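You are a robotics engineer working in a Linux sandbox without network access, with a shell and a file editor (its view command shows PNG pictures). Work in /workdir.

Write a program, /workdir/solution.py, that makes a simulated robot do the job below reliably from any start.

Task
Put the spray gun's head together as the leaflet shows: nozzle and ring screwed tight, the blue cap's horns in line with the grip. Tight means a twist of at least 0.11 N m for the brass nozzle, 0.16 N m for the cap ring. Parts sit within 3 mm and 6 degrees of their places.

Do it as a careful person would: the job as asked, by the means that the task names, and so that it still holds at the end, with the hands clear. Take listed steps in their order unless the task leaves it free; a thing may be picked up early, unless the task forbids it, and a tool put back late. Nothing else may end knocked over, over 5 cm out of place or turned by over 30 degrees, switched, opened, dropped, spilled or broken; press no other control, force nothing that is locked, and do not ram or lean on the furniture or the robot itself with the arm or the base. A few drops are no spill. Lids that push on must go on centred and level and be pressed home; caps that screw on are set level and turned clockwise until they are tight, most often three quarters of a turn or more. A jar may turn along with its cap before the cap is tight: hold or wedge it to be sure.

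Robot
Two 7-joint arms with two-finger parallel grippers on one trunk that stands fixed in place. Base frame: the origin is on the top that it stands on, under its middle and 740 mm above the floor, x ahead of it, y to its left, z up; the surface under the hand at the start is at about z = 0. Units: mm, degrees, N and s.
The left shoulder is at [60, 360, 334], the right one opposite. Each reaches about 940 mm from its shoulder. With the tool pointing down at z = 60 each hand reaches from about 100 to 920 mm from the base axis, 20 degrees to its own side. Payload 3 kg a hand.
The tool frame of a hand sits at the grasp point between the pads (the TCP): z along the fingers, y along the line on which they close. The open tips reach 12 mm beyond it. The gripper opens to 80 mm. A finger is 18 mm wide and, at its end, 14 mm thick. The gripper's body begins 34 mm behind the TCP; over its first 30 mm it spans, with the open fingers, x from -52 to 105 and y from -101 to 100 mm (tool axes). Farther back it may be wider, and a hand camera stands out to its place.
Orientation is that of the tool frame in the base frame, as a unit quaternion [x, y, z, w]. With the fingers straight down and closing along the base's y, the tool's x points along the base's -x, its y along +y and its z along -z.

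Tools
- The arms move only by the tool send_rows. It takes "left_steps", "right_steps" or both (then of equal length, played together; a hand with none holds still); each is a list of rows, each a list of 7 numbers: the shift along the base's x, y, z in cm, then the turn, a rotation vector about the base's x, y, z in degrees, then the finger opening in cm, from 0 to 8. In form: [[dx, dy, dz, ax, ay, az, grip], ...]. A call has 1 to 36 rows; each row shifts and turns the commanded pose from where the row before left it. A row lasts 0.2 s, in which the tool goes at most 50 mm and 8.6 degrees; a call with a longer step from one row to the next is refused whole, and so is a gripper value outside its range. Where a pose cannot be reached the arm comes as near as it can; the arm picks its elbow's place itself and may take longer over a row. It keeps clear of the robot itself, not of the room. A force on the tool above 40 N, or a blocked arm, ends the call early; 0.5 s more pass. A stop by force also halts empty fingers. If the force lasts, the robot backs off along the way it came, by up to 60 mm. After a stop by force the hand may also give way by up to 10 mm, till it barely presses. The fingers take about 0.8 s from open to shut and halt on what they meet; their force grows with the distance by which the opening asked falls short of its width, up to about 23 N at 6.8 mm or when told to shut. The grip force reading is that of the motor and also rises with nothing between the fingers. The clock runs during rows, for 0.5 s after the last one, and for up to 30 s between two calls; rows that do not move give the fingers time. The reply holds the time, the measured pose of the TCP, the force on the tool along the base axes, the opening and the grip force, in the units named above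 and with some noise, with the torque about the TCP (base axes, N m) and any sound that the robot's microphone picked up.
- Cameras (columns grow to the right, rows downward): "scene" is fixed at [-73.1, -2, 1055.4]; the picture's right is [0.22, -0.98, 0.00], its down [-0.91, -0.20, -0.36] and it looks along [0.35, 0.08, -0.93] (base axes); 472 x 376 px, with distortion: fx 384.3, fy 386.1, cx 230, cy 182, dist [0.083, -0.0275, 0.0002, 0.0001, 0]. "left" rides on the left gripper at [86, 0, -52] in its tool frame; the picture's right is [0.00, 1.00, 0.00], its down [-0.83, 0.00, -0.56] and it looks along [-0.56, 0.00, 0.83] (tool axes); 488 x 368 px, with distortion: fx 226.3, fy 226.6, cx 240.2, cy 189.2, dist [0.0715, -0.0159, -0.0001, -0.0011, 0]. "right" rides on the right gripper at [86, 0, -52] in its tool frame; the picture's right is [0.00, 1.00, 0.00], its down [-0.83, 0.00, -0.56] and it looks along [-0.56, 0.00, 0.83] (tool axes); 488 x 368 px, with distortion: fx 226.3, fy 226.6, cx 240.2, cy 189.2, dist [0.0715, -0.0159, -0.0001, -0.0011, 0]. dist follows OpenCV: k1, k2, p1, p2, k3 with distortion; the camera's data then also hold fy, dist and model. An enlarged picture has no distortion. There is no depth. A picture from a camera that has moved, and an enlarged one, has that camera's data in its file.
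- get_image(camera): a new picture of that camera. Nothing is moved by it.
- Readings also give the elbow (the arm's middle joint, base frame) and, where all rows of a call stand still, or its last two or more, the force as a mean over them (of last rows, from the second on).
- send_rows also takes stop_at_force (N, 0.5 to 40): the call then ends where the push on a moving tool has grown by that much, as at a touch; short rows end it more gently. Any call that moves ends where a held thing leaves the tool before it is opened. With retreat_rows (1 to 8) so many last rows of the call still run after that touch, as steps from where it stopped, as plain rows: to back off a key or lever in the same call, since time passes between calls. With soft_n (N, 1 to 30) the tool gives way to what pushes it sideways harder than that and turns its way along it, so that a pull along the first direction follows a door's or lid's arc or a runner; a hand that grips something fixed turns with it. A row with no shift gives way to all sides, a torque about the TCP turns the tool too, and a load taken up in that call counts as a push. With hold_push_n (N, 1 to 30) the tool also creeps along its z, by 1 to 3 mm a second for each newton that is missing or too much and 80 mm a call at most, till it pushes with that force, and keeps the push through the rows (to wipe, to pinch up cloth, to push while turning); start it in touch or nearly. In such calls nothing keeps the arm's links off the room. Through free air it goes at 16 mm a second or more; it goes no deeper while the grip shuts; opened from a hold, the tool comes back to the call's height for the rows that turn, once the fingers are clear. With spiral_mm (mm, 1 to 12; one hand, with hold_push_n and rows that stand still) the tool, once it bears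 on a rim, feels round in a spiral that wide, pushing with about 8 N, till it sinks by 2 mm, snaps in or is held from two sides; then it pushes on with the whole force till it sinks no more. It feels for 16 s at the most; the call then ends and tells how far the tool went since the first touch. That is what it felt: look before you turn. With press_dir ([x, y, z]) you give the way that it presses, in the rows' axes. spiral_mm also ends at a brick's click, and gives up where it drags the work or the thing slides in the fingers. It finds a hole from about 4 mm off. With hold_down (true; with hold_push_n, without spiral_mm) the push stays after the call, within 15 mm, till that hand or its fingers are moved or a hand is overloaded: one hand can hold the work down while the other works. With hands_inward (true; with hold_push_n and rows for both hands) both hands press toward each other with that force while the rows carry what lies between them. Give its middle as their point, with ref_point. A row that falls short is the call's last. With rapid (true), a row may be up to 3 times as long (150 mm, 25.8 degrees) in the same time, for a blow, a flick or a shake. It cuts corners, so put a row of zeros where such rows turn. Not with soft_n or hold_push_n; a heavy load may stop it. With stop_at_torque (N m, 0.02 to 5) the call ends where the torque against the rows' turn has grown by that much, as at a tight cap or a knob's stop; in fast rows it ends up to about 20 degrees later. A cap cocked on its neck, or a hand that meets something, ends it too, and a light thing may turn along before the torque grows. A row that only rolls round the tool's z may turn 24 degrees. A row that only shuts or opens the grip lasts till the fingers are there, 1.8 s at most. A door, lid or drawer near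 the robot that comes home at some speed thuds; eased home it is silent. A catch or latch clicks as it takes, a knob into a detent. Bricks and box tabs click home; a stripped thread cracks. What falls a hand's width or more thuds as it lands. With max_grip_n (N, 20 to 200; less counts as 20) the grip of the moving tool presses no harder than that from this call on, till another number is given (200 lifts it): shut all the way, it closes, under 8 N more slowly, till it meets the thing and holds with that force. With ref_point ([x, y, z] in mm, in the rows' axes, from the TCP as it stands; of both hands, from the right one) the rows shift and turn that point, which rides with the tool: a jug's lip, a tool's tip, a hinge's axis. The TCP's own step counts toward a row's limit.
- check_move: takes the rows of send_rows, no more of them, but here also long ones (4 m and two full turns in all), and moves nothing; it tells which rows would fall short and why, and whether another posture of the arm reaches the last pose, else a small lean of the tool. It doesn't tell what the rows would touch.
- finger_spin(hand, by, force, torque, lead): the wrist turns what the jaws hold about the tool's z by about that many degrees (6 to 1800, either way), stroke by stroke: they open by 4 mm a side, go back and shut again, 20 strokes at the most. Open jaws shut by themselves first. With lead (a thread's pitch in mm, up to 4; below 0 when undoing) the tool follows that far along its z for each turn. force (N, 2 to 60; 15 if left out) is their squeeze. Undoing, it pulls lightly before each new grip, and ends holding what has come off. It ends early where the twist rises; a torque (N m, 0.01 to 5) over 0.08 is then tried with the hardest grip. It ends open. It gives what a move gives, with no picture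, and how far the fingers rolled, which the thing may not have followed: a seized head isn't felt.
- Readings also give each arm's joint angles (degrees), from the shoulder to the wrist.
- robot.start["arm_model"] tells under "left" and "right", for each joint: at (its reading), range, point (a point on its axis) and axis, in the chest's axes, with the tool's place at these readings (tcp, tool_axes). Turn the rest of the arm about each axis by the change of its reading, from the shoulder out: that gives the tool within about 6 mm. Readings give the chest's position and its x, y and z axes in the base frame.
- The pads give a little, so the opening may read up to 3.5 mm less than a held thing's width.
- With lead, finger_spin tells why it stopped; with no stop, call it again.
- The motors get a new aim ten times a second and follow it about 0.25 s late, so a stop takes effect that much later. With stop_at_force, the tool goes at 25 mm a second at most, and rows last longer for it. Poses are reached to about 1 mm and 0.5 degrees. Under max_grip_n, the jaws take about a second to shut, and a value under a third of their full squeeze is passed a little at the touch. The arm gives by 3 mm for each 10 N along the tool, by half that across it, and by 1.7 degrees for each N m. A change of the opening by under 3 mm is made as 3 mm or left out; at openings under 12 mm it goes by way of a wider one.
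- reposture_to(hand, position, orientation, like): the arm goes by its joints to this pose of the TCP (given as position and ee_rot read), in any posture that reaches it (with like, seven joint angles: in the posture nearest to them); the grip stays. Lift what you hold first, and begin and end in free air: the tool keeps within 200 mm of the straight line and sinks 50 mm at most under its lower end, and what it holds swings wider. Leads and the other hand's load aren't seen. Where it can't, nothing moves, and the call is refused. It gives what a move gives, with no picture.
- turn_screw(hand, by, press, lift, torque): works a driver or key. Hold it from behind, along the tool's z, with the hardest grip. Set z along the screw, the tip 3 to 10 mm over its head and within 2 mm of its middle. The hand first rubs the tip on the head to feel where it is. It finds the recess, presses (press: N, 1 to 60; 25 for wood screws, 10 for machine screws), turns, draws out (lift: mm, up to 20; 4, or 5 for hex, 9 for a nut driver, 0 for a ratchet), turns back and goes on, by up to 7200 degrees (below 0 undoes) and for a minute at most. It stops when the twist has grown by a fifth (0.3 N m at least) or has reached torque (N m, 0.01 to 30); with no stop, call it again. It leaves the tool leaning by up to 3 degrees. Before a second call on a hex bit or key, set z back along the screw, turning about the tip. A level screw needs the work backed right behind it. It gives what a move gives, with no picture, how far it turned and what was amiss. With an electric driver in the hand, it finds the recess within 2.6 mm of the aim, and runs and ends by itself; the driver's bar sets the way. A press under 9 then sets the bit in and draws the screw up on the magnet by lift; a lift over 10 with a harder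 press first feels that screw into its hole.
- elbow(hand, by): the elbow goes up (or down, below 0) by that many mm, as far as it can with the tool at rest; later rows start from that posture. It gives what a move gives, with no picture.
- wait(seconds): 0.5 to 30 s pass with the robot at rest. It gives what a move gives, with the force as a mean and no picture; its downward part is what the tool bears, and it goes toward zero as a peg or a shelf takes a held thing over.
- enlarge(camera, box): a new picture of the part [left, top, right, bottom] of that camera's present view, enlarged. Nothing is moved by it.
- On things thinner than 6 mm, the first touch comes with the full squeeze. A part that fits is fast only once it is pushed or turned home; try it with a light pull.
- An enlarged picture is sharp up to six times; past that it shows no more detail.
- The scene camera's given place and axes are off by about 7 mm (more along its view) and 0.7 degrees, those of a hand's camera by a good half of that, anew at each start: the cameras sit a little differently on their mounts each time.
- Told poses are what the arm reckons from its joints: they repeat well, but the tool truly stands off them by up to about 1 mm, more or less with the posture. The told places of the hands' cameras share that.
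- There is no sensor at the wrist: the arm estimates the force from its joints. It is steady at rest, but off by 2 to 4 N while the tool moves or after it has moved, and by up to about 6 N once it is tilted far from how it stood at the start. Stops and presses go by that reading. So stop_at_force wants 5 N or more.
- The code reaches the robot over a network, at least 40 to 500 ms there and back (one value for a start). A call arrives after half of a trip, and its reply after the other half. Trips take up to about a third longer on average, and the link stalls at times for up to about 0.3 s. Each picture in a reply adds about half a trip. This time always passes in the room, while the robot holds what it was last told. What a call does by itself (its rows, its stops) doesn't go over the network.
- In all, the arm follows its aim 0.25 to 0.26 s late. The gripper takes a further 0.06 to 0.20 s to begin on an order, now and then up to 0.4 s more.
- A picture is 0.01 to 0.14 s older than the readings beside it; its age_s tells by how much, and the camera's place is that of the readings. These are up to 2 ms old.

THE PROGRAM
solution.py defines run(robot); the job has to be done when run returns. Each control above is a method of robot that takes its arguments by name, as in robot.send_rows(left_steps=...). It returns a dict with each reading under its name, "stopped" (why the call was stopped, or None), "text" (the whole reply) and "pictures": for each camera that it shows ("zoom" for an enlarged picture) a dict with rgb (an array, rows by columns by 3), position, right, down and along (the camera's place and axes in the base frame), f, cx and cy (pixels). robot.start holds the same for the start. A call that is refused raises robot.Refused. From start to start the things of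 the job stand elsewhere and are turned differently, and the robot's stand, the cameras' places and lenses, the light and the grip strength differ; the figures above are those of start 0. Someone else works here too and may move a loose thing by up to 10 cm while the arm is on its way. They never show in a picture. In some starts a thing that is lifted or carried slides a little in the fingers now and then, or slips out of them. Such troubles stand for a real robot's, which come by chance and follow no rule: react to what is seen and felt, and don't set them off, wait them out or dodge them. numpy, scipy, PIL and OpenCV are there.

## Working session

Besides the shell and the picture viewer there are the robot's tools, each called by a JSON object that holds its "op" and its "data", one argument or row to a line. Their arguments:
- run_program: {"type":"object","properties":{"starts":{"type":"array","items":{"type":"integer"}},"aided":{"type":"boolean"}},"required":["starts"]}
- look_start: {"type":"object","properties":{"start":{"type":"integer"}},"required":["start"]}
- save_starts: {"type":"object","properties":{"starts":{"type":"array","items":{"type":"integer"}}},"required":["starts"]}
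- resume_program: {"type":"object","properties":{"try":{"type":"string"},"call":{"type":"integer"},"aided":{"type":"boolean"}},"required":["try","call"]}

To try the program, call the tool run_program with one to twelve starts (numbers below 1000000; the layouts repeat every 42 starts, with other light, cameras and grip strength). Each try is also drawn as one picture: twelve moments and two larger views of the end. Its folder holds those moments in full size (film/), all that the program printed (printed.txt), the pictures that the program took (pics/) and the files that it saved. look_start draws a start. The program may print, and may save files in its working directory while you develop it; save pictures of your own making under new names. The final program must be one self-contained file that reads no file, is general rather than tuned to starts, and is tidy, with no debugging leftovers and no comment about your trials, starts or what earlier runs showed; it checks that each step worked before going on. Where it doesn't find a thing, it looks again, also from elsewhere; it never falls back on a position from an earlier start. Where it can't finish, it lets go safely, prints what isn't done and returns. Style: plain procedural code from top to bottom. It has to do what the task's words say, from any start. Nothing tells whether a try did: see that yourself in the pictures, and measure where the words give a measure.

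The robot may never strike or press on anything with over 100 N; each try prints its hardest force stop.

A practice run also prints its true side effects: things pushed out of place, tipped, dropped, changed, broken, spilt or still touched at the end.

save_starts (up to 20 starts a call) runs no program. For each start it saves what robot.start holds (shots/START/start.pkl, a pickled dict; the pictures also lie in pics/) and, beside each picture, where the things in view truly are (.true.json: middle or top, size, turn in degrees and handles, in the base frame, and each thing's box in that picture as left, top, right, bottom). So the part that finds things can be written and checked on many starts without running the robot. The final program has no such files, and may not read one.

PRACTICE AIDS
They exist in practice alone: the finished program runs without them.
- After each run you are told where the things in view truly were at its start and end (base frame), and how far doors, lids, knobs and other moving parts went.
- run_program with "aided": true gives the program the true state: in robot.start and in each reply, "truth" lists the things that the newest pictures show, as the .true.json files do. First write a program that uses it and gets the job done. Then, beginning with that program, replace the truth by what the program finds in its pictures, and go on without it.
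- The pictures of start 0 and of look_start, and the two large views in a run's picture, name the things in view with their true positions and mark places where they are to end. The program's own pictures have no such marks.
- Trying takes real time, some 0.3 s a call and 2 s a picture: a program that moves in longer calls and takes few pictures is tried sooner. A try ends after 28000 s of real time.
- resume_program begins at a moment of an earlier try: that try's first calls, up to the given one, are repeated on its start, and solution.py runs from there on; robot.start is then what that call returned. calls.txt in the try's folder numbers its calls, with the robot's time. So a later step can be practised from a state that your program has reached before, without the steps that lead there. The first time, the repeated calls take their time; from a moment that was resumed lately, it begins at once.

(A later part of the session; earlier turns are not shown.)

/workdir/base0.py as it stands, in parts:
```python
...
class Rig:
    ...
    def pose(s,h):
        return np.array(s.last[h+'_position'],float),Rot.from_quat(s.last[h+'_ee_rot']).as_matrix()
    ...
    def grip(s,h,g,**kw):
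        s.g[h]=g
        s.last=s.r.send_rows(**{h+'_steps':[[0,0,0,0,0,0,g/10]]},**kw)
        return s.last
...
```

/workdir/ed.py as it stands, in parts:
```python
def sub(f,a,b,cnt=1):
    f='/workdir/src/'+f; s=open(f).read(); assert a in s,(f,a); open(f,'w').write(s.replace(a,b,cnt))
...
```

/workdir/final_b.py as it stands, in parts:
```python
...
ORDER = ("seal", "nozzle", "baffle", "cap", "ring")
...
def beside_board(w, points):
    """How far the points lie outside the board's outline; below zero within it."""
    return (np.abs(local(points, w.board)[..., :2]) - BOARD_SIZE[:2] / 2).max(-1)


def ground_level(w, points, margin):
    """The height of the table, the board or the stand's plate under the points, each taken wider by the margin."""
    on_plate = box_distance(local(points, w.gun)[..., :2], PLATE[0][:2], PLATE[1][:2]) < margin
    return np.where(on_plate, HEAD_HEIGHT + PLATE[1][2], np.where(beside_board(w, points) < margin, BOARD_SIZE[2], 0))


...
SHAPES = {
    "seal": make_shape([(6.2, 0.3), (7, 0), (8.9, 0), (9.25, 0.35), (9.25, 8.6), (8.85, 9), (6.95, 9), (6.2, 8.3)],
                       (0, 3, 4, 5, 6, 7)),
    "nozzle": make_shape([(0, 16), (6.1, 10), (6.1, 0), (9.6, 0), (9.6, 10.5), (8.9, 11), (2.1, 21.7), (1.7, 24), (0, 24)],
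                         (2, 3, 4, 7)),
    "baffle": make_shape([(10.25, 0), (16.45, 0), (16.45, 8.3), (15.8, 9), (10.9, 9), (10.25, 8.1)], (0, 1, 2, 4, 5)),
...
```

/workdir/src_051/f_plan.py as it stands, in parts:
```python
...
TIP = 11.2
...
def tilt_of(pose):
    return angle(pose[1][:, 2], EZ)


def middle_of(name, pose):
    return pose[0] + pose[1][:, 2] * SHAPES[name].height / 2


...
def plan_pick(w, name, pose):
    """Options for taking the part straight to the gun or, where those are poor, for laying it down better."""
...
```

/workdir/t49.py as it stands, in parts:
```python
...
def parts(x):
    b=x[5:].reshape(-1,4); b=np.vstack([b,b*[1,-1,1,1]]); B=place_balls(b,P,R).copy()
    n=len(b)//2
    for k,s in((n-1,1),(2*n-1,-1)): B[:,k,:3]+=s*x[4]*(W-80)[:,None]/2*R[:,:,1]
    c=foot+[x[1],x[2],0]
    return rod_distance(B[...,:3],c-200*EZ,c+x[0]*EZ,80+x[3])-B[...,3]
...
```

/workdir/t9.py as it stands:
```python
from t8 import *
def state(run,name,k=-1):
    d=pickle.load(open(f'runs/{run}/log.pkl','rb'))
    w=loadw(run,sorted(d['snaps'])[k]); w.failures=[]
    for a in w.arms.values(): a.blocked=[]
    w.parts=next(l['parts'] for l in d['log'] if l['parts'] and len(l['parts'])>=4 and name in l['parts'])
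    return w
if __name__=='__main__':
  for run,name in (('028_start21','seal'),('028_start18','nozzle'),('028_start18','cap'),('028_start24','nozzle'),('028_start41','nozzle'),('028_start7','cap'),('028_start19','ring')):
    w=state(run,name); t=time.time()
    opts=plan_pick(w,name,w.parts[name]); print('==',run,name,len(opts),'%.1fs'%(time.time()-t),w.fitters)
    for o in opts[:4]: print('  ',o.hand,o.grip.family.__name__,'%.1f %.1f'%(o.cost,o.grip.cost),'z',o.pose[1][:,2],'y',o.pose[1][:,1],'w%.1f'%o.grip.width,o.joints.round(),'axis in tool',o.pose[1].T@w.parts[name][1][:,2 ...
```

View /workdir/v.png

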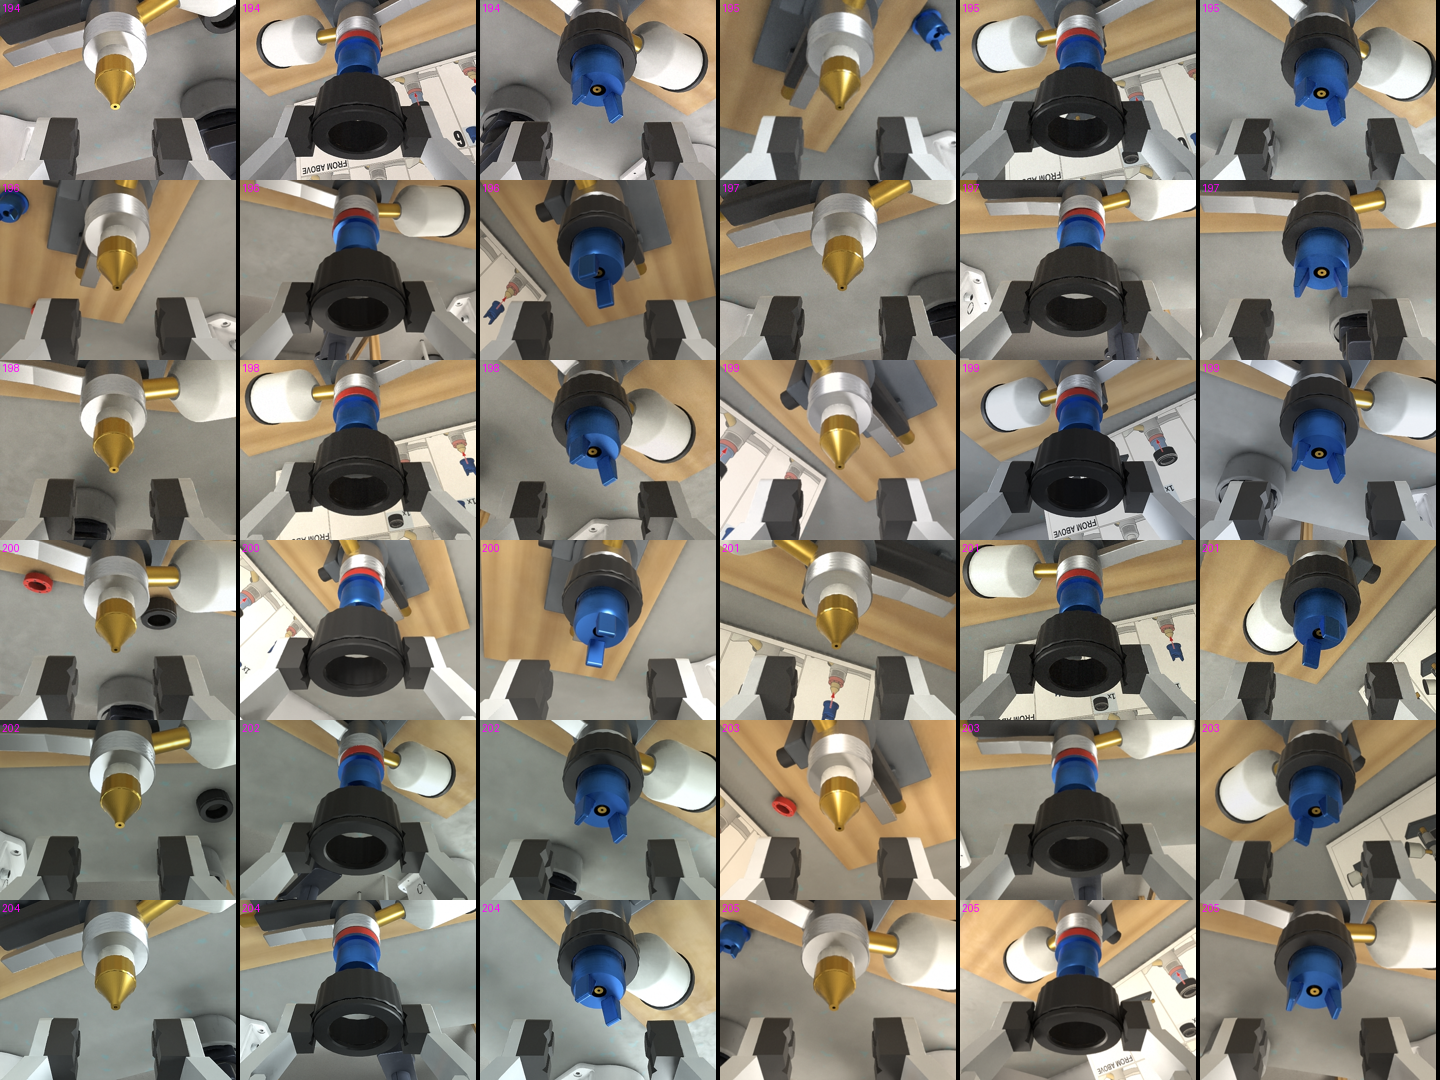

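View /workdir/runs/052_start198/film.png

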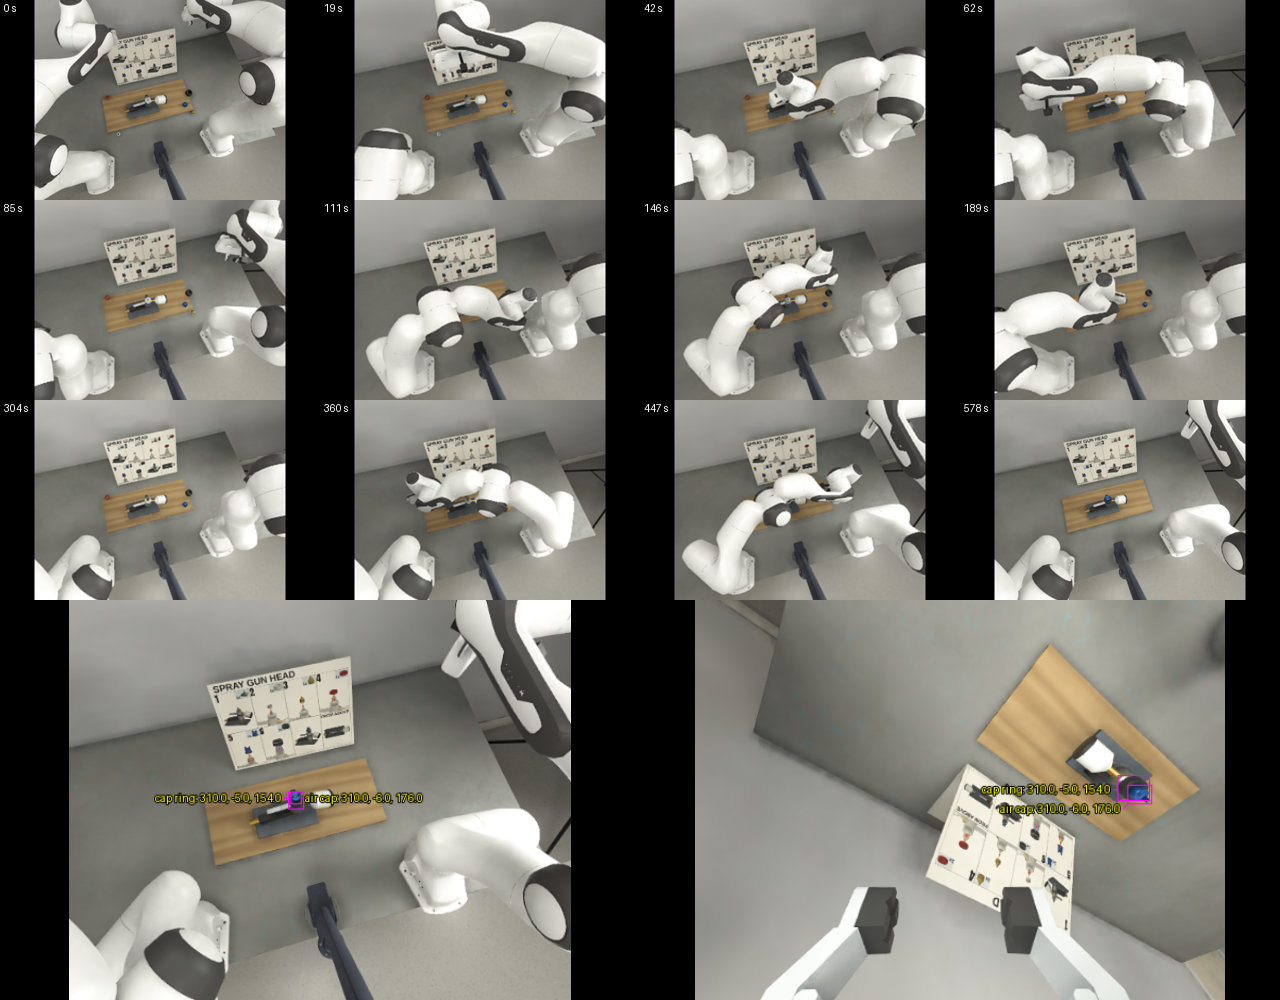

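```bash
cd /workdir && cat > solution.py <<'E'
def run(robot):
    print(robot.start.get("stopped"))
    print(robot.start["text"][:1500])
    for h in ("left","right"):
        robot.get_image(camera=h)
    robot.get_image(camera="scene")
    print([(t.get("name"),t.get("middle")) for t in robot.start.get("truth",[])] if isinstance(robot.start.get("truth"),list) else robot.start.get("truth"))
E
sed -n '/^def close_on/,/^def sweep/p;/^def set_grip/,/^def /p' final_b.py
```

```text
def set_grip(w, hand, width):
    w.grip[hand] = float(np.clip(width, 0, 80))
    if width > 0:
        w.held.pop(hand, None)
    send(w, hand, [STILL])
    return width_of(w, hand)


def riding_balls(w, hand):
def close_on(w, hand, name, pose, least, most):
    """Shut the fingers on the part at this pose, and tell by their opening whether they have it; note how."""
    if not least < set_grip(w, hand, 0) < most:
        set_grip(w, hand, most + 10)
        return False
    held = compose(inverse(tool_pose(w, hand)), pose)
    axis = held[1][:, 2]
    square = EY * np.sign(axis[1]) if abs(axis[1]) > 0.7 else axis * [1, 0, 1]
    rotation = swing(axis, square) @ held[1] if angle(axis, square) < 14 else held[1]
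    origin = middle_of(name, held) - rotation[:, 2] * SHAPES[name].height / 2
    across = (origin + SHAPES[name].hull @ rotation.T)[:, 1]
    w.held[hand] = origin - EY * (across.min() + across.max()) / 2, rotation
    return True


def sweep(w, hand, name, grip):
```

{"op": "resume_program", "data": {
  "try": "052_start198",
  "call": 146,
  "aided": true
}}

```text
start 198: the program ran to its end; ended at 317 s after 3 calls; force stops 1, the hardest at 40 N; side effects: gun board is still touched; picture: runs/053_start198/film.png
truly, at the start (base frame, mm): air baffle middle [442.0, 241.0, 14.0], turned -155.0 degrees; air cap middle [262.0, -237.0, 27.0], turned -150.0 degrees; brass nozzle middle [202.0, -274.0, 9.0], turned -15.0 degrees; cap ring middle [331.0, -285.0, 18.0], turned -167.0 degrees; spray gun leaflet middle [606.0, -51.0, 133.0], turned -91.0 degrees; spray gun middle [310.0, 13.0, 93.0], turned -90.0 degrees
truly, at the end (base frame, mm): air baffle middle [441.0, 241.0, 14.0], turned -154.0 degrees; air cap middle [262.0, -237.0, 27.0], turned -150.0 degrees; brass nozzle middle [310.0, -5.0, 170.0], turned -64.0 degrees; cap ring middle [331.0, -285.0, 18.0], turned -167.0 degrees; spray gun work board middle [330.0, 0.0, 5.0], turned -90.0 degrees; spray gun middle [310.0, 13.0, 93.0], turned -90.0 degrees; spray gun leaflet middle [606.0, -51.0, 133.0], turned -91.0 degrees
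stopped in row 1 (left hand): the force on the tool passed its limit at 40 N (the readings are from after the stop); the commanded pose is now the measured one
t: 316.2
left_position: [440.9, 240.5, 21.1]
left_ee_rot: [0.792, -0.611, -0.002, 0.002]
left_contact_force: [-1.2, -0.9, 0.6]
left_mean force: [-2.98, -0.46, 4.08]
left_wrist_torque: [0.09, 0.0, -0.08]
left_width: 44.9
left_finger_force: 0.5
left_joint angles: [-39.3, 32.2, 43.6, 146.7, -68.2, 23.4, -189.1]
left_elbow: [264.9, 455.3, 570.0]
right_position: [-16.4, -793.5, 394.4]
right_ee_rot: [0.499, 0.866, 0.0, 0.0]
right_contact_force: [-0.6, -0.7, 1.1]
right_mean force: [-0.68, -0.57, 1.08]
right_wrist_torque: [-0.19, -0.04, -0.06]
right_width: 46.9
right_finger_force: 0.0
right_joint angles: [-99.9, -21.1, -0.1, 131.6, 0.0, 69.5, -40.1]
right_elbow: [66.0, -324.1, 659.0]
left joints allow a turn about the tool's z of: [20.0, -360.0]
chest position: [0.1, -0.0, 333.8]
chest axes: [[1.0, 0.0, 0.0], [0.0, 1.0, 0.0], [0.0, 0.0, 1.0]]
stops so far: 1, the hardest at 40 N
stopped in row 1 (left hand): the force on the tool passed its limit at 40 N (the readings are from after the stop); the commanded pose is now the measured one
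[('air baffle', None), ('air cap', None), ('brass nozzle', None), ('cap ring', None), ('spray gun work board', None), ('spray gun', None), ('spray gun leaflet', None)]
```

```bash
cd /workdir && cp final_b.py solution.py; ls runs | tail -2; ls runs/053*/pics | tail
```

```text
052_start205
053_start198
175_left.json
175_left.png
176_right.json
176_right.png
177_scene.json
177_scene.png
```

View /workdir/runs/053_start198/pics/175_left.png

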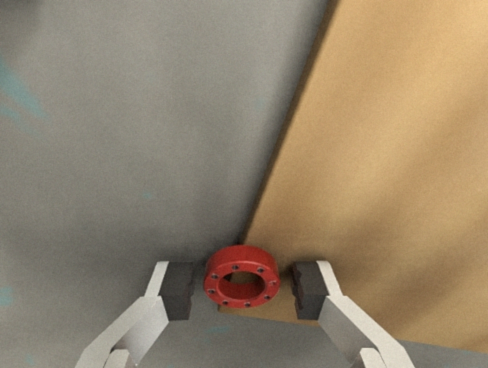

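```bash
cd /workdir && cat src/f_plan.py; sed -n 1,53p src/g_job.py
```

```text
# ---------------------------------------------------------------- choosing grips

# Where the fingers may take a part: its radius there, and from which height to which.
GRIP_ZONES = {"seal": (9.3, 0.0, 9.0), "nozzle": (9.6, 0.0, 10.5), "baffle": (16.5, 0.0, 9.0),
              "cap": (13.5, 3.5, 22.0), "ring": (22.2, 7.5, 19.0)}
# From up to this tilt a part drops onto its lower face when it is let go.
RIGHTING_TILT = {"seal": 45.0, "nozzle": 33.0, "baffle": 50.0, "cap": 36.0, "ring": 45.0}
EITHER_HAND = dict.fromkeys(HANDS, 0.0)
STAND_OFF = 50.0
LIFT = 15.0 * EZ
SWEEP = 45.0
TIP = 11.2
PAD_CORNERS = np.array([(x, 0, z) for x in (-9, 9) for z in (-5.5, TIP)], float)


def tilt_of(pose):
    return angle(pose[1][:, 2], EZ)


def middle_of(name, pose):
    return pose[0] + pose[1][:, 2] * SHAPES[name].height / 2


def farthest(points, direction):
    """The middle of those points that lie farthest in the direction."""
    along = points @ direction
    return points[along > along.max() - 1].mean(0)


def stand_off(pose):
    return shifted(pose, -pose[1][:, 2] * STAND_OFF)


def parts_gap(w, balls, but):
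    solids = [(pose[0], pose[0] + pose[1][:, 2] * SHAPES[name].height, SHAPES[name].radius)
              for name, pose in w.parts.items() if name != but]
    return (solids_distance(balls[..., :3], solids) - balls[..., 3]).min(-1) if solids else np.full(balls.shape[:-2], 99.0)


def hand_slack(w, name, positions, rotations, widths):
    """By how much the hand clears its surroundings at these poses, with the fingers at each of the widths."""
    body = place_balls(HAND_BALLS, positions, rotations)
    fingers = place_balls(np.vstack([finger_balls(width) for width in widths]), positions, rotations)
    return np.min([ground_gap(w, body) - 2.5, gun_gap(w, body) - 2.5, room_gap(w, body) - 2.5, parts_gap(w, body, name) - 2,
                   gun_gap(w, fingers) - 2, room_gap(w, fingers) - 2, parts_gap(w, fingers, name) - 1.5,
                   feet_gap(w, positions, rotations) - 2], 0)


def tip_gap(w, positions, rotations, widths):
    """How far the finger tips stay off the table and, with some margin sideways, off the board."""
    x, y, z = np.meshgrid([-9, -4.5, 0, 4.5, 9], np.arange(min(widths) / 2, max(widths) / 2 + 15.9, 2), [TIP, 5, -2])
    points = np.c_[x.ravel(), np.minimum(y.ravel(), max(widths) / 2 + 14), z.ravel()]
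    points = np.vstack([points, points * [1, -1, 1]]) @ np.swapaxes(rotations, -1, -2) + positions[..., None, :]
    return (points[..., 2] - ground_level(w, points, 1.5)).min(-1)


RELEASE_LEANS = np.arange(-48.0, 31, 1.5)
RELEASE_UPS = np.array([leaning(0, lean)[2] for lean in RELEASE_LEANS])
RELEASE_HEIGHTS = np.maximum(1.0 - (PAD_CORNERS @ RELEASE_UPS.T).min(0),
                             5.0 - (HAND_BALLS[:, :3] @ RELEASE_UPS.T - HAND_BALLS[:, 3:]).min(0))


def release_for(name, origins, rotation, steepest=90):
    """How to lean the tool so that a part held at these origins is set down upright, or else flat on its side.

    Returns for each the lean, the part's tilt, the TCP's height over the surface and a cost.
    """
    tilts = angle(RELEASE_UPS, rotation[:, 2])
    depths = -origins @ RELEASE_UPS.T - (SHAPES[name].hull @ rotation.T @ RELEASE_UPS.T).min(0)
    heights = np.maximum(depths + 0.3, RELEASE_HEIGHTS)
    costs = np.where(tilts < RIGHTING_TILT[name], 5 * (tilts / RIGHTING_TILT[name]) ** 2, 14 + ((tilts - 90) / 12) ** 2) \
        + ((heights - depths) / 3) ** 2 + np.where(np.abs(RELEASE_LEANS) > steepest, np.inf, np.abs(RELEASE_LEANS) / 100)
    best = costs.argmin(-1)
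    return RELEASE_LEANS[best], tilts[best], np.take_along_axis(heights, best[..., None], -1)[..., 0], costs.min(-1)


def depth_on_pad(points):
    """How far points in the tool's frame lie inside the outline of a pad."""
    return np.minimum(9 - np.abs(points[..., 0]), np.minimum(points[..., 2] + 5.5, TIP - points[..., 2]))


def side_grips(name, pitch, seating):
    """Ways to hold the part across its axis, pitched between the pads: poses in the tool and their costs."""
    _, low, high = GRIP_ZONES[name]
    rotation = turn(EY * pitch) @ DOWN
    axis = rotation[:, 2]
    middles = np.array([(x, 0, z) for x in np.arange(-7.5, 8, 1.5) for z in np.arange(0, 14, 0.5)])
    origins = middles - axis * (low + high) / 2
    depth = depth_on_pad(origins[:, None] + axis * np.linspace(low, high, 12)[:, None])
    cover = np.clip(depth / 3, 0, 1).mean(1) * (high - low) / min(high - low, 13)
    keep = cover > 0.3
    if seating or name == "cap":
        keep &= ((PAD_CORNERS - origins[:, None]) @ axis).min(1) > low + (0.9 if seating else 0)
    off_centre = 0.01 * np.abs(middles[:, 2] - 4) + (0.06 if seating else 0.01) * middles[:, 0] ** 2
    costs = 6 * (1 - np.minimum(cover, 1)) ** 2 + off_centre
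    return origins[keep], rotation, costs[keep]


def across_grips(name, pose, pitches, seating):
    """Grips across the part's axis; each is the tool's rotation, origins of the part in it, their costs and the width held."""
    axis, tilt = pose[1][:, 2], tilt_of(pose)
    level = unit(np.cross(EZ, axis)) if tilt > 3 else unit(np.cross(EY, axis))
    rolls = [r + half for r in (-12, 0, 12) for half in (0, 180)] if 55 < tilt < 125 else range(0, 360, 15)
    for pitch in pitches:
        origins, rotation, costs = side_grips(name, pitch, seating)
        costs = costs + (0.5 * abs(pitch) if seating else release_for(name, origins, rotation)[3])
        for roll in rolls if len(origins) else ():
            closing = turn(axis * roll) @ level
            tool = np.array([np.cross(closing, axis), closing, axis]).T @ rotation.T
            if angle(tool[:, 2], -EZ) < 48:
                yield tool, origins, costs, 2 * GRIP_ZONES[name][0]


def seating_grips(name, pose):
    """Grips with which the part can be put on the gun."""
    return across_grips(name, pose, (0, -6, 6) if tilt_of(pose) < 55 else (), True)


def turning_grips(name, pose):
    """Grips with which the part can be stood up, or at least be laid down better."""
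    axis, height = pose[1][:, 2], SHAPES[name].height
    yield from across_grips(name, pose, np.arange(-180, 180, 4.5) if tilt_of(pose) > 55 else range(-90, 91, 9), False)
    for side, lean in itertools.product((1, -1), (0, -15, 15)) if 55 < tilt_of(pose) < 125 and name != "cap" else ():
        ahead = turn(axis * lean) @ unit(axis * axis[2] - EZ)
        origins = grid(span(4, 2), [-side * height / 2], range(9))
        costs = 2 + 0.1 * np.abs(origins[:, 0]) + 0.02 * origins[:, 2] ** 2 + release_for(name, origins, swing(EZ, side * EY))[3]
        yield np.array([np.cross(side * axis, ahead), side * axis, ahead]).T, origins, costs, height


def carrying_grips(name, pose):
    """Grips at any angle to the part, good only for carrying it out of a tight place."""
    offsets = grid(span(7.5, 2.5), [0], np.arange(0, 11, 1.2))
    for yaw, lean, roll in grid(range(0, 360, 15), span(39, 13), span(26, 13)):
        tool = leaning(yaw, lean) @ turn(EX * roll)
        hull = SHAPES[name].hull @ pose[1].T @ tool
        left, right = farthest(hull, EY), farthest(hull, -EY)
        origins = offsets - (left + right) / 2
        depth = np.minimum(depth_on_pad(origins + left), depth_on_pad(origins + right))
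        keep = depth > 1
        if keep.any():
            costs = 10 + (angle(left - right, EY) / 15) ** 2 + 6 * np.clip(1 - depth / 6, 0, 1) ** 2
            yield tool, origins[keep], costs[keep], np.ptp(hull[:, 1])


def roomiest(w, name, positions, tool, widths, costs, away):
    """The best of these places for the TCP, by their costs and the room round the hand on its way: place and cost.

    The hand comes along its z, and shifts by away before it goes back.
    """
    def slack_at(some):
        way = positions[some, None] + grid([0, 1], np.linspace(0, STAND_OFF, 3)) @ [away, -tool[:, 2]]
        return hand_slack(w, name, way, tool, widths).min(1)

    some = np.array([costs.argmin()])
    slack = slack_at(some)
    if -14 < slack[0] < 3.5:
        sideways = tool @ (turn(np.outer(range(0, 360, 45), EY)) @ EX).T
        some = np.unique(np.r_[some, (costs[:, None] - positions @ sideways).argmin(0)])
        slack = slack_at(some)
    costs = np.where(slack > 0, costs[some] + 1.5 * np.maximum(1 - slack / 11, 0) + 6 * np.maximum(1 - slack / 3.5, 0), np.inf)
    return positions[some[costs.argmin()]], costs.min()


def find_grips(w, name, pose, family):
    """Those grips of a family that touch nothing else, cheapest first."""
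    if family is sweeping_grips:
        return sweeping_grips(w, name, pose)
    grips = []
    for tool, origins, costs, width in family(name, pose):
        positions = pose[0] - origins @ tool.T
        for play, extra in ((14, 0.0), (8, 0.7)):
            widths = (width - 1, width + play)
            gap = tip_gap(w, positions, tool, widths)
            keep, costs_here = (gap > 1.0) & (costs < 25), costs + 0.5 * np.clip(2 - gap, 0, 1)
            if keep.any():
                position, cost = roomiest(w, name, positions[keep], tool, widths, costs_here[keep], LIFT)
                if np.isfinite(cost):
                    grips.append(SimpleNamespace(pose=(position, tool), away=LIFT, width=width, opening=width + play,
                                                 family=family, cost=cost + extra + (angle(tool[:, 2], -EZ) / 45) ** 2))
                    break
    return sorted(grips, key=lambda grip: grip.cost)


def room_at(w, name, spots):
    """How much room there is to spare for a hand round the part at these spots."""
    balls = np.c_[spots + 20 * EZ, np.zeros(len(spots))][:, None]
    tall = np.concatenate([balls, balls + [0, 0, 60, 0]], 1)
    return np.min([gun_gap(w, tall) - 35, room_gap(w, tall) - 35, parts_gap(w, balls, name) - 25]
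                  + [np.linalg.norm(spots - arm.foot, axis=1) - 200 for arm in w.arms.values()], 0)


def sweeping_grips(w, name, pose):
    """Ways for one finger of the wide open hand to draw the part toward more room, cheapest first.

    The finger stands beside the part or, for a longer reach, bears on its top.
    """
    offsets = grid(span(8, 2), [0], np.arange(0.2, 11, 1.2))
    offset_costs = 6 * np.clip(1 - depth_on_pad(offsets) / 6, 0, 1) ** 2
    spot = middle_of(name, pose) * [1, 1, 0] + EZ * BOARD_SIZE[2]
    hull = settled(w, name, pose, spot + 500 * EZ)[0] + SHAPES[name].hull @ pose[1].T
    grips = []
    for yaw, lean, side in grid(range(0, 360, 6), (-58, -53, -49, -45, -41, -25, 0, 28), (1, -1)):
        tool = leaning(yaw, lean)
        toward_finger, away = side * tool[:, 1], -side * SWEEP * tool[:, 1]
        before, after = room_at(w, name, np.array([spot, spot + away]))
        beside = farthest(hull, toward_finger) - 36 * toward_finger - offsets @ tool.T
        on_top = farthest(hull, EZ) - 2.2 * EZ - tool @ [9 * np.sign(lean), side * 46, TIP]
        for positions, costs in ((beside, offset_costs), (on_top[None], np.array([9.0]))) if after > before + 3 else ():
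            keep = np.minimum(tip_gap(w, positions, tool, (80,)), tip_gap(w, positions + away, tool, (80,))) > 1
            position, cost = roomiest(w, name, positions[keep], tool, (80,), costs[keep], away) if keep.any() else (None, np.inf)
            if np.isfinite(cost):
                grips.append(SimpleNamespace(pose=(position, tool), away=away, width=80, opening=80, family=sweeping_grips,
                                             cost=cost + (SWEEP + before - after) / 5))
    return sorted(grips, key=lambda grip: grip.cost)


def grip_options(w, grips, hands, most=40):
    """Arm options for the grips, cheapest first; each carries its grip. hands holds a cost for each hand."""
    options = []
    for first in range(0, len(grips), most):
        batch = grips[first:first + most]
        paths = [[stand_off(g.pose), shifted(stand_off(g.pose), g.away), g.pose] for g in batch]
        for hand, cost in hands.items():
            for option in reach_options(w, hand, paths, cost + np.array([g.cost for g in batch])):
                option.grip = batch[option.index]
                options.append(option)
        if options and min(option.cost for option in options) < batch[-1].cost + 7:
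            break
    return sorted(options, key=lambda option: option.cost)


def plan_pick(w, name, pose):
    """Options for taking the part straight to the gun or, where those are poor, for laying it down better."""
    options = []
    for family, hands, extra, enough in ((seating_grips, w.fitters, 0, 14), (turning_grips, EITHER_HAND, 8, 33),
                                         (carrying_grips, EITHER_HAND, 16, 60), (sweeping_grips, EITHER_HAND, 40, 0)):
        options += grip_options(w, find_grips(w, name, pose, family), {hand: cost + extra for hand, cost in hands.items()})
        if any(option.cost < enough for option in options):
            break
    return sorted(options, key=lambda option: option.cost)


def free_spots(w, name):
    """Level places on the board and the table round it, with a cost for what stands near."""
    spots = (w.board[0] + grid(span(200, 25), span(360, 30), [0]) @ w.board[1].T) * [1, 1, 0]
    spots[:, 2], beside = ground_level(w, spots, 0), beside_board(w, spots)
    near = np.minimum(room_at(w, name, spots), 1.5 * np.abs(beside) - 25) - SHAPES[name].radius / 2
    keep = (near > 10) & (spots[:, 0] > 120) & (ground_level(w, spots, 40) <= BOARD_SIZE[2])
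    return spots[keep], 4 * np.clip(1 - near[keep] / 60, 0, 1) + (beside[keep] > 0)


def release_poses(w, hand, name, lean, height):
    """Tool poses that put the held part on the handiest spots and leave the hand room, and their costs."""
    spots, costs = free_spots(w, name)
    reach = {h: np.linalg.norm(spots - w.arms[h].foot, axis=1) for h in HANDS}
    awkward = {h: np.clip((np.abs(reach[h] - 520) - 130) / 50, 0, 9) ** 2 for h in HANDS}
    costs = costs + awkward[hand] + np.min([awkward[h] for h in w.fitters], 0) \
        + np.linalg.norm(spots - tool_pose(w, hand)[0], axis=1) / 65
    rotations = np.array([leaning(yaw, lean) for yaw in range(0, 360, 30)])
    offsets = EZ * height - rotations @ middle_of(name, w.held[hand]) * [1, 1, 0]
    widths = width_of(w, hand) + np.array([0, 16])
    chosen, poses, pose_costs = [], [], []
    for k in np.argsort(costs):
        if len(poses) < 70 and all(np.linalg.norm(spots[k] - spots[j]) > 50 for j in chosen):
            way = spots[k] + offsets + np.outer([0, 25, 50], EZ)[:, None]
            free = hand_slack(w, name, way, rotations, widths).min(0) > 3
            chosen += [k] * bool(free.any())
            poses += zip(way[0, free], rotations[free])
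            pose_costs += [costs[k]] * free.sum()
    return poses, np.array(pose_costs)


def plan_set_down(w, hand, name, steepest):
    """Options for setting the held part down where it is easy to take up again, with the tool no steeper than this."""
    lean, tilt, height, _ = release_for(name, *w.held[hand], steepest)
    upright = tilt < RIGHTING_TILT[name]
    poses, costs = release_poses(w, hand, name, lean, height)
    verdicts, good = {}, []
    for option in reach_options(w, hand, [[shifted(p, EZ * STAND_OFF), p] for p in poses], costs) if poses else ():
        if option.index not in verdicts and len(verdicts) < 14:
            position, rotation = compose(option.pose, w.held[hand])
            axis = EZ if upright else unit(rotation[:, 2] * [1, 1, 0])
            level = option.pose[0][2] - height
            lying = (position * [1, 1, 0] + EZ * (level + (0 if upright else SHAPES[name].radius)), swing(EZ, axis))
            grips = find_grips(w, name, lying, seating_grips if upright else turning_grips)
            later = grip_options(w, grips, w.fitters if upright else EITHER_HAND)
            verdicts[option.index] = later[0].cost - (0 if upright else 6) if later else np.inf
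        option.cost += verdicts.get(option.index, np.inf)
        if np.isfinite(option.cost):
            good.append(option)
            if verdicts[option.index] < 7 and len(good) >= 4:
                break
    good.sort(key=lambda option: option.cost)
    best = np.inf
    for option in good:
        route = option.cost < min(best, good[0].cost + 8) and joint_route(w, hand, option.joints, riding_balls(w, hand), 0)
        option.cost += 1.5 * drop_risk(w, hand, np.array(route)).max() if route else 8
        best = min(best, option.cost)
    return good



# ---------------------------------------------------------------- taking a part up and putting it down

def approach(w, name):
    """Bring an open hand near the part and look at it from there; returns the hand and its grip."""
    for _ in range(4):
        option = take_option(w, plan_pick(w, name, w.parts[name]))
        if not option:
            raise Setback("no hand gets at it")
        if not look_closely(w, option.hand, name):
            w.failures.append((option.hand, option.pose))
            raise Setback("it is not where it was seen")
        position, rotation = tool_pose(w, option.hand)
        grips = [(grip.cost + 0.15 * swung, k, grip)
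                 for k, grip in enumerate(find_grips(w, name, w.parts[name], option.grip.family))
                 for swung in [np.linalg.norm(rotvec(grip.pose[1] @ rotation.T))]
                 if swung < 14 and np.linalg.norm(stand_off(grip.pose)[0] - position) < 22 and grip.cost < option.grip.cost + 3]
        for _, _, grip in sorted(grips)[:5]:
            if within_reach(w, option.hand, [stand_off(grip.pose), grip.pose]):
                return option.hand, grip
        if grips:
            w.failures.append((option.hand, option.pose))
    w.failures.append((option.hand, option.pose))
    raise Setback("it looks different from each side")


def look_at_held(w, hand, name, also=()):
    """Check that the hand still has the part; returns its pose in the tool (None if unclear) and the view."""
    if not holding(w, hand):
        raise Setback("it has left the fingers")
    view = close_view(w, hand, [middle_of(name, compose(tool_pose(w, hand), w.held[hand])), *also], SHAPES[name].radius + 12)
    held, shifted_in_grip = find_held(view, name, w.held[hand])
    if held and shifted_in_grip:
        w.held[hand] = held
    return held, view


def close_on(w, hand, name, pose, least, most):
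    """Shut the fingers on the part at this pose, and tell by their opening whether they have it; note how."""
    if not least < set_grip(w, hand, 0) < most:
        set_grip(w, hand, most + 10)
        return False
    held = compose(inverse(tool_pose(w, hand)), pose)
    axis = held[1][:, 2]
    square = EY * np.sign(axis[1]) if abs(axis[1]) > 0.7 else axis * [1, 0, 1]
    rotation = swing(axis, square) @ held[1] if angle(axis, square) < 14 else held[1]
    origin = middle_of(name, held) - rotation[:, 2] * SHAPES[name].height / 2
    across = (origin + SHAPES[name].hull @ rotation.T)[:, 1]
    w.held[hand] = origin - EY * (across.min() + across.max()) / 2, rotation
    return True
```

```bash
cd /workdir && cat mc.py; echo ------; cat mc2.py; echo -----; tail -5 mcB.txt; nproc
```

```text
from t9 import *
import sys
rng=np.random.default_rng(int(sys.argv[1]))
runs=[d.split('/')[-1] for d in glob.glob('runs/029_*')]
W={}
for r in runs:
    try: W[r]=state(r,'ring',0)
    except Exception as e: print('skip',r,e)
for it in range(int(sys.argv[2])):
    r=rng.choice(sorted(W)); w=SimpleNamespace(**vars(W[r])); w.parts=dict(w.parts)
    name=rng.choice(sorted(w.parts)); k=ORDER.index(name)
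    w.parts={n:p for n,p in w.parts.items() if ORDER.index(n)>=k}
    w.stack_top,w.stack_radius=[(27,6),(27,9.3),(33,9.6),(33,16.5),(45,16.5)][k]
    p,R=w.parts[name]; a=rng.uniform(0,360); d=rng.uniform(50,100)
    R=turn(EZ*rng.uniform(-30,30))@R
    if 6<tilt_of((p,R))<60: R=swing(R[:,2],EZ)@R
    p=p+turn(EZ*a)@EX*d
    hull=p+SHAPES[name].hull@R.T
    g=ground_level(w,hull,0)
    if np.ptp(g)>0 or g.max()>10: continue
    p=p+EZ*(g.max()-hull[:,2].min()); hull=p+SHAPES[name].hull@R.T
    b=np.c_[hull,np.zeros(len(hull))]
    if min(gun_gap(w,b),room_gap(w,b),parts_gap(w,b,name),min(solids_distance(hull,foot_solids(x)).min() for x in w.arms.values()))<8: continue
    w.parts[name]=(p,R); t=time.time()
    o=plan_pick(w,name,(p,R)); m=middle_of(name,(p,R))
    print(r,name,m.round(),'gun',local(m,w.gun)[:2].round(),'leaf',local(m,w.leaflet)[0].round(),'foot',round(min(np.linalg.norm((m-x.foot)[:2]) for x in w.arms.values())),'->',(o[0].grip.family.__name__,round(o[0].cost),len(o)) if o else 'NONE','%.0fs'%(time.time()-t),flush=True)
------
from t9 import *
import sys,lib
rng=np.random.default_rng(int(sys.argv[1]))
runs=[d.split('/')[-1] for d in sorted(glob.glob('runs/029_*')+glob.glob('runs/030_*')+glob.glob('runs/034_*'))]
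W={}
for r in runs:
    try: W[int(r.split('start')[1])]=state(r,'ring',0)
    except Exception as e: print('skip',r,e)
bad=[]
for it in range(int(sys.argv[2])):
    r=rng.choice(sorted(W)); w=SimpleNamespace(**vars(W[r])); w.parts=dict(w.parts)
    name=rng.choice(sorted(w.parts)); k=ORDER.index(name)
    w.parts={n:p for n,p in w.parts.items() if ORDER.index(n)>=k}
    w.stack_top,w.stack_radius=[(27,6),(27,9.3),(33,9.6),(33,16.5),(45,16.5)][k]
    p,R=w.parts[name]; a=rng.uniform(0,360); d=rng.uniform(50,88)
    R=turn(EZ*rng.uniform(-30,30))@R
    if 6<tilt_of((p,R))<60: R=swing(R[:,2],EZ)@R
    p=p+turn(EZ*a)@EX*d
    hull=p+SHAPES[name].hull@R.T
    g=ground_level(w,hull,0)
    if np.ptp(g)>0 or g.max()>10: continue
    p=p+EZ*(g.max()-hull[:,2].min()); hull=p+SHAPES[name].hull@R.T
    b=np.c_[hull,np.zeros(len(hull))]
    if min(gun_gap(w,b),room_gap(w,b),parts_gap(w,b,name),min(solids_distance(hull,foot_solids(x)).min() for x in w.arms.values()))<8: continue
    w.parts[name]=(p,R); t=time.time()
    o=plan_pick(w,name,(p,R)); m=middle_of(name,(p,R))
    print(r,name,m.round(),'gun',local(m,w.gun)[:2].round(),'leaf',local(m,w.leaflet)[0].round(),'foot',round(min(np.linalg.norm((m-x.foot)[:2]) for x in w.arms.values())),'->',(o[0].grip.family.__name__,round(o[0].cost),len(o)) if o else 'NONE','%.0fs'%(time.time()-t),flush=True)
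    if not o: bad.append((w,name)); pickle.dump(bad,open(f'bad{sys.argv[1]}.pkl','wb'))
-----
27 seal [370. 281.  14.] gun [ 61. 185.] leaf -117.0 foot 320 -> ('seating_grips', 3, 339) 2s
30 nozzle [ 188. -327.   10.] gun [-122. -322.] leaf -284.0 foot 132 -> NONE 8s
31 cap [ 290. -248.   27.] gun [  30. -243.] leaf -158.0 foot 256 -> ('seating_grips', 1, 157) 1s
41 baffle [365.  83.   5.] gun [155.  89.] leaf -29.0 foot 412 -> ('seating_grips', 8, 55) 1s
31 seal [141. 281.   5.] gun [-119.  287.] leaf -239.0 foot 113 -> NONE 12s
2
```

```bash
cd /workdir && cat t9.py | head -50; cat lib.py | head -30; ls runs | grep -E "^(029|030|034|044)" | tr '\n' ' '
```

```text
from t8 import *
def state(run,name,k=-1):
    d=pickle.load(open(f'runs/{run}/log.pkl','rb'))
    w=loadw(run,sorted(d['snaps'])[k]); w.failures=[]
    for a in w.arms.values(): a.blocked=[]
    w.parts=next(l['parts'] for l in d['log'] if l['parts'] and len(l['parts'])>=4 and name in l['parts'])
    return w
if __name__=='__main__':
  for run,name in (('028_start21','seal'),('028_start18','nozzle'),('028_start18','cap'),('028_start24','nozzle'),('028_start41','nozzle'),('028_start7','cap'),('028_start19','ring')):
    w=state(run,name); t=time.time()
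    opts=plan_pick(w,name,w.parts[name]); print('==',run,name,len(opts),'%.1fs'%(time.time()-t),w.fitters)
    for o in opts[:4]: print('  ',o.hand,o.grip.family.__name__,'%.1f %.1f'%(o.cost,o.grip.cost),'z',o.pose[1][:,2],'y',o.pose[1][:,1],'w%.1f'%o.grip.width,o.joints.round(),'axis in tool',o.pose[1].T@w.parts[name][1][:,2])
import pickle,time,glob,os
for f in sorted(glob.glob('/workdir/src/[a-y]_*.py')): exec(compile(open(f).read(),f,'exec'))
np.set_printoptions(suppress=True,linewidth=200,precision=2)
from dv import sheet
def told_pose(pic): return np.array(pic['position'],float),Rotation.from_matrix(np.array([pic['right'],pic['down'],pic['along']]).T).as_matrix()
def draw(view,items,s=1,camera=None):
    im=cv2.resize(view.rgb,None,fx=s,fy=s,interpolation=cv2.INTER_CUBIC)
    v=SimpleNamespace(**{**vars(view),'pose':camera or view.pose})
    for shape,pose in items:
        _,px,n=visible_edges(v,shape,pose,0.8)
        for p in (px+.5)*s-.5: cv2.circle(im,tuple(np.int32(p*16)),int(14),(0,255,0),-1,cv2.LINE_AA,4)
    return im
def loadlog(run):
    d=pickle.load(open(sorted(glob.glob(f'/workdir/runs/{run}*'),key=len)[0]+'/log.pkl','rb')); return d['start'],d['log']
def logview(l,mount=None):
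    told=told_pose(l['pic']); h=l['camera']
    if h not in HANDS or l['told_mount'] is None: return make_view(l['pic'],told)
    tool=compose(told,inverse(l['told_mount'][h]))
    return make_view(l['pic'],compose(tool,mount or l['mount'][h]),tool,l['state'][h+'_width'])
def resid(items,reach=0.7):
    """per rim: LSQ (dr,dz); per wall: dr"""
    rows={}
    for view,cam,shape,pose in items:
        slopes(view); v=SimpleNamespace(**{**vars(view),'pose':cam})
        P,px,n=visible_edges(v,shape,pose,0.5); sc=v.focal/np.linalg.norm(pose[0]-cam[0])
        off,q=match_edges(v,px,n,reach*sc)
        r=np.hypot(P[:,0],P[:,1]); er=P*[1,1,0]/r[:,None]
        J=lambda d:np.sum((project(v,pose[0]+(P+0.01*d)@pose[1].T)-px)*n,1)/0.01
        Jr,Jz=J(er),J(EZ)
        for i in range(len(P)):
029_start10 029_start18 029_start19 029_start21 029_start24 029_start30 029_start31 029_start35 029_start4 029_start41 029_start6 029_start7 030_start11 030_start12 030_start13 030_start14 030_start15 030_start16 030_start17 030_start21 030_start4 030_start5 030_start8 030_start9 034_start20 034_start21 034_start22 034_start23 034_start25 034_start26 034_start27 034_start28 034_start29 034_start32 034_start34 034_start9 044_start168 044_start171 044_start172 044_start173 044_start174 044_start175 044_start176 044_start177 044_start178 044_start179 044_start180 044_start181 
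```

```bash
cd /workdir && python3 - <<'E'
from ed import sub
sub('src/f_plan.py','''    """How far the finger tips stay off the table and, with some margin sideways, off the board."""''','''    """How far the finger tips stay off the table and the board; the board's edge, where they could catch, counts as higher."""''')
sub('src/f_plan.py','''    return (points[..., 2] - ground_level(w, points, 1.5)).min(-1)
''','''    at_edge = np.abs(beside_board(w, points)) < 1.5
    return (points[..., 2] - ground_level(w, points, 1.5) - 1.0 * at_edge).min(-1)
''')
E
cat > t55.py <<'E'
from t9 import *
import sys,lib
new=lib.tip_gap
def old(w, positions, rotations, widths):
    x, y, z = np.meshgrid([-9, -4.5, 0, 4.5, 9], np.arange(min(widths) / 2, max(widths) / 2 + 15.9, 2), [TIP, 5, -2])
    points = np.c_[x.ravel(), np.minimum(y.ravel(), max(widths) / 2 + 14), z.ravel()]
    points = np.vstack([points, points * [1, -1, 1]]) @ np.swapaxes(rotations, -1, -2) + positions[..., None, :]
    return (points[..., 2] - ground_level(w, points, 1.5)).min(-1)
runs=[d.split('/')[-1] for d in sorted(glob.glob('runs/029_*')+glob.glob('runs/030_*')+glob.glob('runs/034_*')+glob.glob('runs/044_*'))][int(sys.argv[1])::2]
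for r in runs:
    try: W=state(r,'ring',0)
    except Exception as e: print('skip',r,repr(e)[:60]); continue
    for name in W.parts:
        w=SimpleNamespace(**vars(W)); k=ORDER.index(name)
        w.parts={n:p for n,p in W.parts.items() if ORDER.index(n)>=k}
        w.stack_top,w.stack_radius=[(27,6),(27,9.3),(33,9.6),(33,16.5),(45,16.5)][k]
        p=w.parts[name]; b=beside_board(w,middle_of(name,p))
        if abs(b)>SHAPES[name].radius+22: continue
        out=[]
        for f in (old,new):
            lib.tip_gap=f
            o=plan_pick(w,name,p)
            out.append((o[0].grip.family.__name__[:4],round(float(o[0].cost),1),len(o),round(float(o[0].grip.pose[0][2]),1)) if o else 'NONE')
        print(r,name,'edge %.0f tilt %.0f'%(b,tilt_of(p)),*out,'<<<' if 'NONE' in out or out[0][0]!=out[1][0] or out[1][1]>out[0][1]+2 else '',flush=True)
E
(OMP_NUM_THREADS=1 timeout 560 python3 t55.py 0 > a.txt 2>&1 & OMP_NUM_THREADS=1 timeout 560 python3 t55.py 1 > b.txt 2>&1; wait); cat a.txt b.txt | wc -l; grep -h "<<<\|skip\|Error" a.txt b.txt; head -12 a.txt
```

```text
140
029_start10 baffle edge -24 tilt 0 ('seat', 6.8, 132, 21.9) ('seat', 6.8, 132, 21.9) 
029_start10 cap edge 17 tilt 17 ('seat', 5.8, 294, 21.9) ('seat', 5.8, 294, 21.9) 
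029_start10 ring edge -23 tilt 0 ('seat', 4.7, 158, 29.1) ('seat', 4.7, 158, 29.1) 
029_start19 baffle edge -25 tilt 0 ('seat', 4.8, 58, 21.9) ('seat', 4.8, 58, 21.9) 
029_start19 cap edge -27 tilt 0 ('seat', 4.1, 350, 25.8) ('seat', 4.1, 350, 25.8) 
029_start19 ring edge 18 tilt 12 ('seat', 12.3, 84, 24.9) ('seat', 12.3, 84, 24.9) 
029_start24 seal edge 7 tilt 33 ('turn', 13.7, 59, 18.9) ('turn', 13.7, 59, 18.9) 
029_start24 baffle edge 8 tilt 26 ('seat', 11.7, 85, 19.2) ('seat', 11.7, 85, 19.2) 
029_start24 cap edge -30 tilt 0 ('turn', 10.9, 641, 26.7) ('turn', 10.9, 641, 26.7) 
029_start24 ring edge 12 tilt 15 ('turn', 11.2, 988, 21.3) ('turn', 11.2, 988, 21.3) 
029_start31 seal edge 5 tilt 42 ('turn', 17.6, 48, 21.4) ('turn', 17.6, 48, 21.4) 
029_start31 baffle edge 10 tilt 21 ('seat', 7.7, 86, 15.7) ('seat', 7.7, 86, 15.7) Traceback (most recent call last):
  File "<stdin>", line 2, in <module>
  File "/workdir/ed.py", line 2, in sub
    f='/workdir/src/'+f; s=open(f).read(); assert a in s,(f,a); open(f,'w').write(s.replace(a,b,cnt))
                           ~~~~^^^
FileNotFoundError: [Errno 2] No such file or directory: '/workdir/src/src/f_plan.py'
```

```bash
cd /workdir && python3 - <<'E' && grep -n "at_edge" src/f_plan.py && (OMP_NUM_THREADS=1 timeout 560 python3 t55.py 0 > a.txt 2>&1 & OMP_NUM_THREADS=1 timeout 560 python3 t55.py 1 > b.txt 2>&1; wait); cat a.txt b.txt | wc -l; grep -h "<<<\|skip\|Error" a.txt b.txt; head -12 a.txt
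from ed import sub
sub('f_plan.py','''    """How far the finger tips stay off the table and, with some margin sideways, off the board."""''','''    """How far the finger tips stay off the table and the board; its edge, where they could catch, counts as higher."""''')
sub('f_plan.py','''    return (points[..., 2] - ground_level(w, points, 1.5)).min(-1)
''','''    at_edge = np.abs(beside_board(w, points)) < 1.5
    return (points[..., 2] - ground_level(w, points, 1.5) - 1.0 * at_edge).min(-1)
''')
E
```

```text
55:    at_edge = np.abs(beside_board(w, points)) < 1.5
56:    return (points[..., 2] - ground_level(w, points, 1.5) - 1.0 * at_edge).min(-1)
126
029_start21 seal edge 4 tilt 44 ('turn', 50.7, 5, 21.7) ('turn', 53.3, 3, 19.8) <<<
029_start21 nozzle edge 14 tilt 90 ('turn', 23.1, 155, 18.9) ('turn', 26.5, 138, 16.0) <<<
030_start21 seal edge 5 tilt 44 ('turn', 50.4, 11, 21.2) ('turn', 53.8, 3, 20.3) <<<
034_start21 seal edge 5 tilt 44 ('turn', 51.2, 2, 21.2) ('swee', 61.3, 19, 30.3) <<<
034_start21 nozzle edge 14 tilt 90 ('turn', 24.0, 159, 19.4) ('turn', 26.3, 142, 19.6) <<<
034_start23 nozzle edge 8 tilt 92 ('turn', 30.1, 43, 19.4) ('carr', 32.8, 43, 15.2) <<<
034_start26 nozzle edge 6 tilt 86 ('turn', 30.7, 12, 19.1) ('swee', 47.7, 541, 19.0) <<<
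034_start28 nozzle edge 11 tilt 91 ('turn', 31.7, 6, 18.1) ('carr', 30.8, 66, 20.0) <<<
029_start10 baffle edge -24 tilt 0 ('seat', 6.8, 132, 21.9) ('seat', 6.8, 132, 21.9) 
029_start10 cap edge 17 tilt 17 ('seat', 5.8, 294, 21.9) ('seat', 5.8, 294, 21.9) 
029_start10 ring edge -23 tilt 0 ('seat', 4.7, 158, 29.1) ('seat', 4.7, 158, 29.1) 
029_start19 baffle edge -25 tilt 0 ('seat', 4.8, 58, 21.9) ('seat', 5.2, 58, 22.4) 
029_start19 cap edge -27 tilt 0 ('seat', 4.1, 350, 25.8) ('seat', 4.1, 350, 25.8) 
029_start19 ring edge 18 tilt 12 ('seat', 12.3, 84, 24.9) ('seat', 12.3, 84, 24.9) 
029_start24 seal edge 7 tilt 33 ('turn', 13.7, 59, 18.9) ('turn', 14.4, 58, 19.5) 
029_start24 baffle edge 8 tilt 26 ('seat', 11.7, 85, 19.2) ('seat', 11.7, 85, 19.2) 
029_start24 cap edge -30 tilt 0 ('turn', 10.9, 641, 26.7) ('turn', 10.9, 641, 26.7) 
029_start24 ring edge 12 tilt 15 ('turn', 11.2, 988, 21.3) ('turn', 11.2, 986, 21.3) 
029_start31 seal edge 5 tilt 42 ('turn', 17.6, 48, 21.4) ('turn', 18.1, 48, 21.4) 
029_start31 baffle edge 10 tilt 21 ('seat', 7.7, 86, 15.7) ('seat', 7.7, 86, 15.7) 
```

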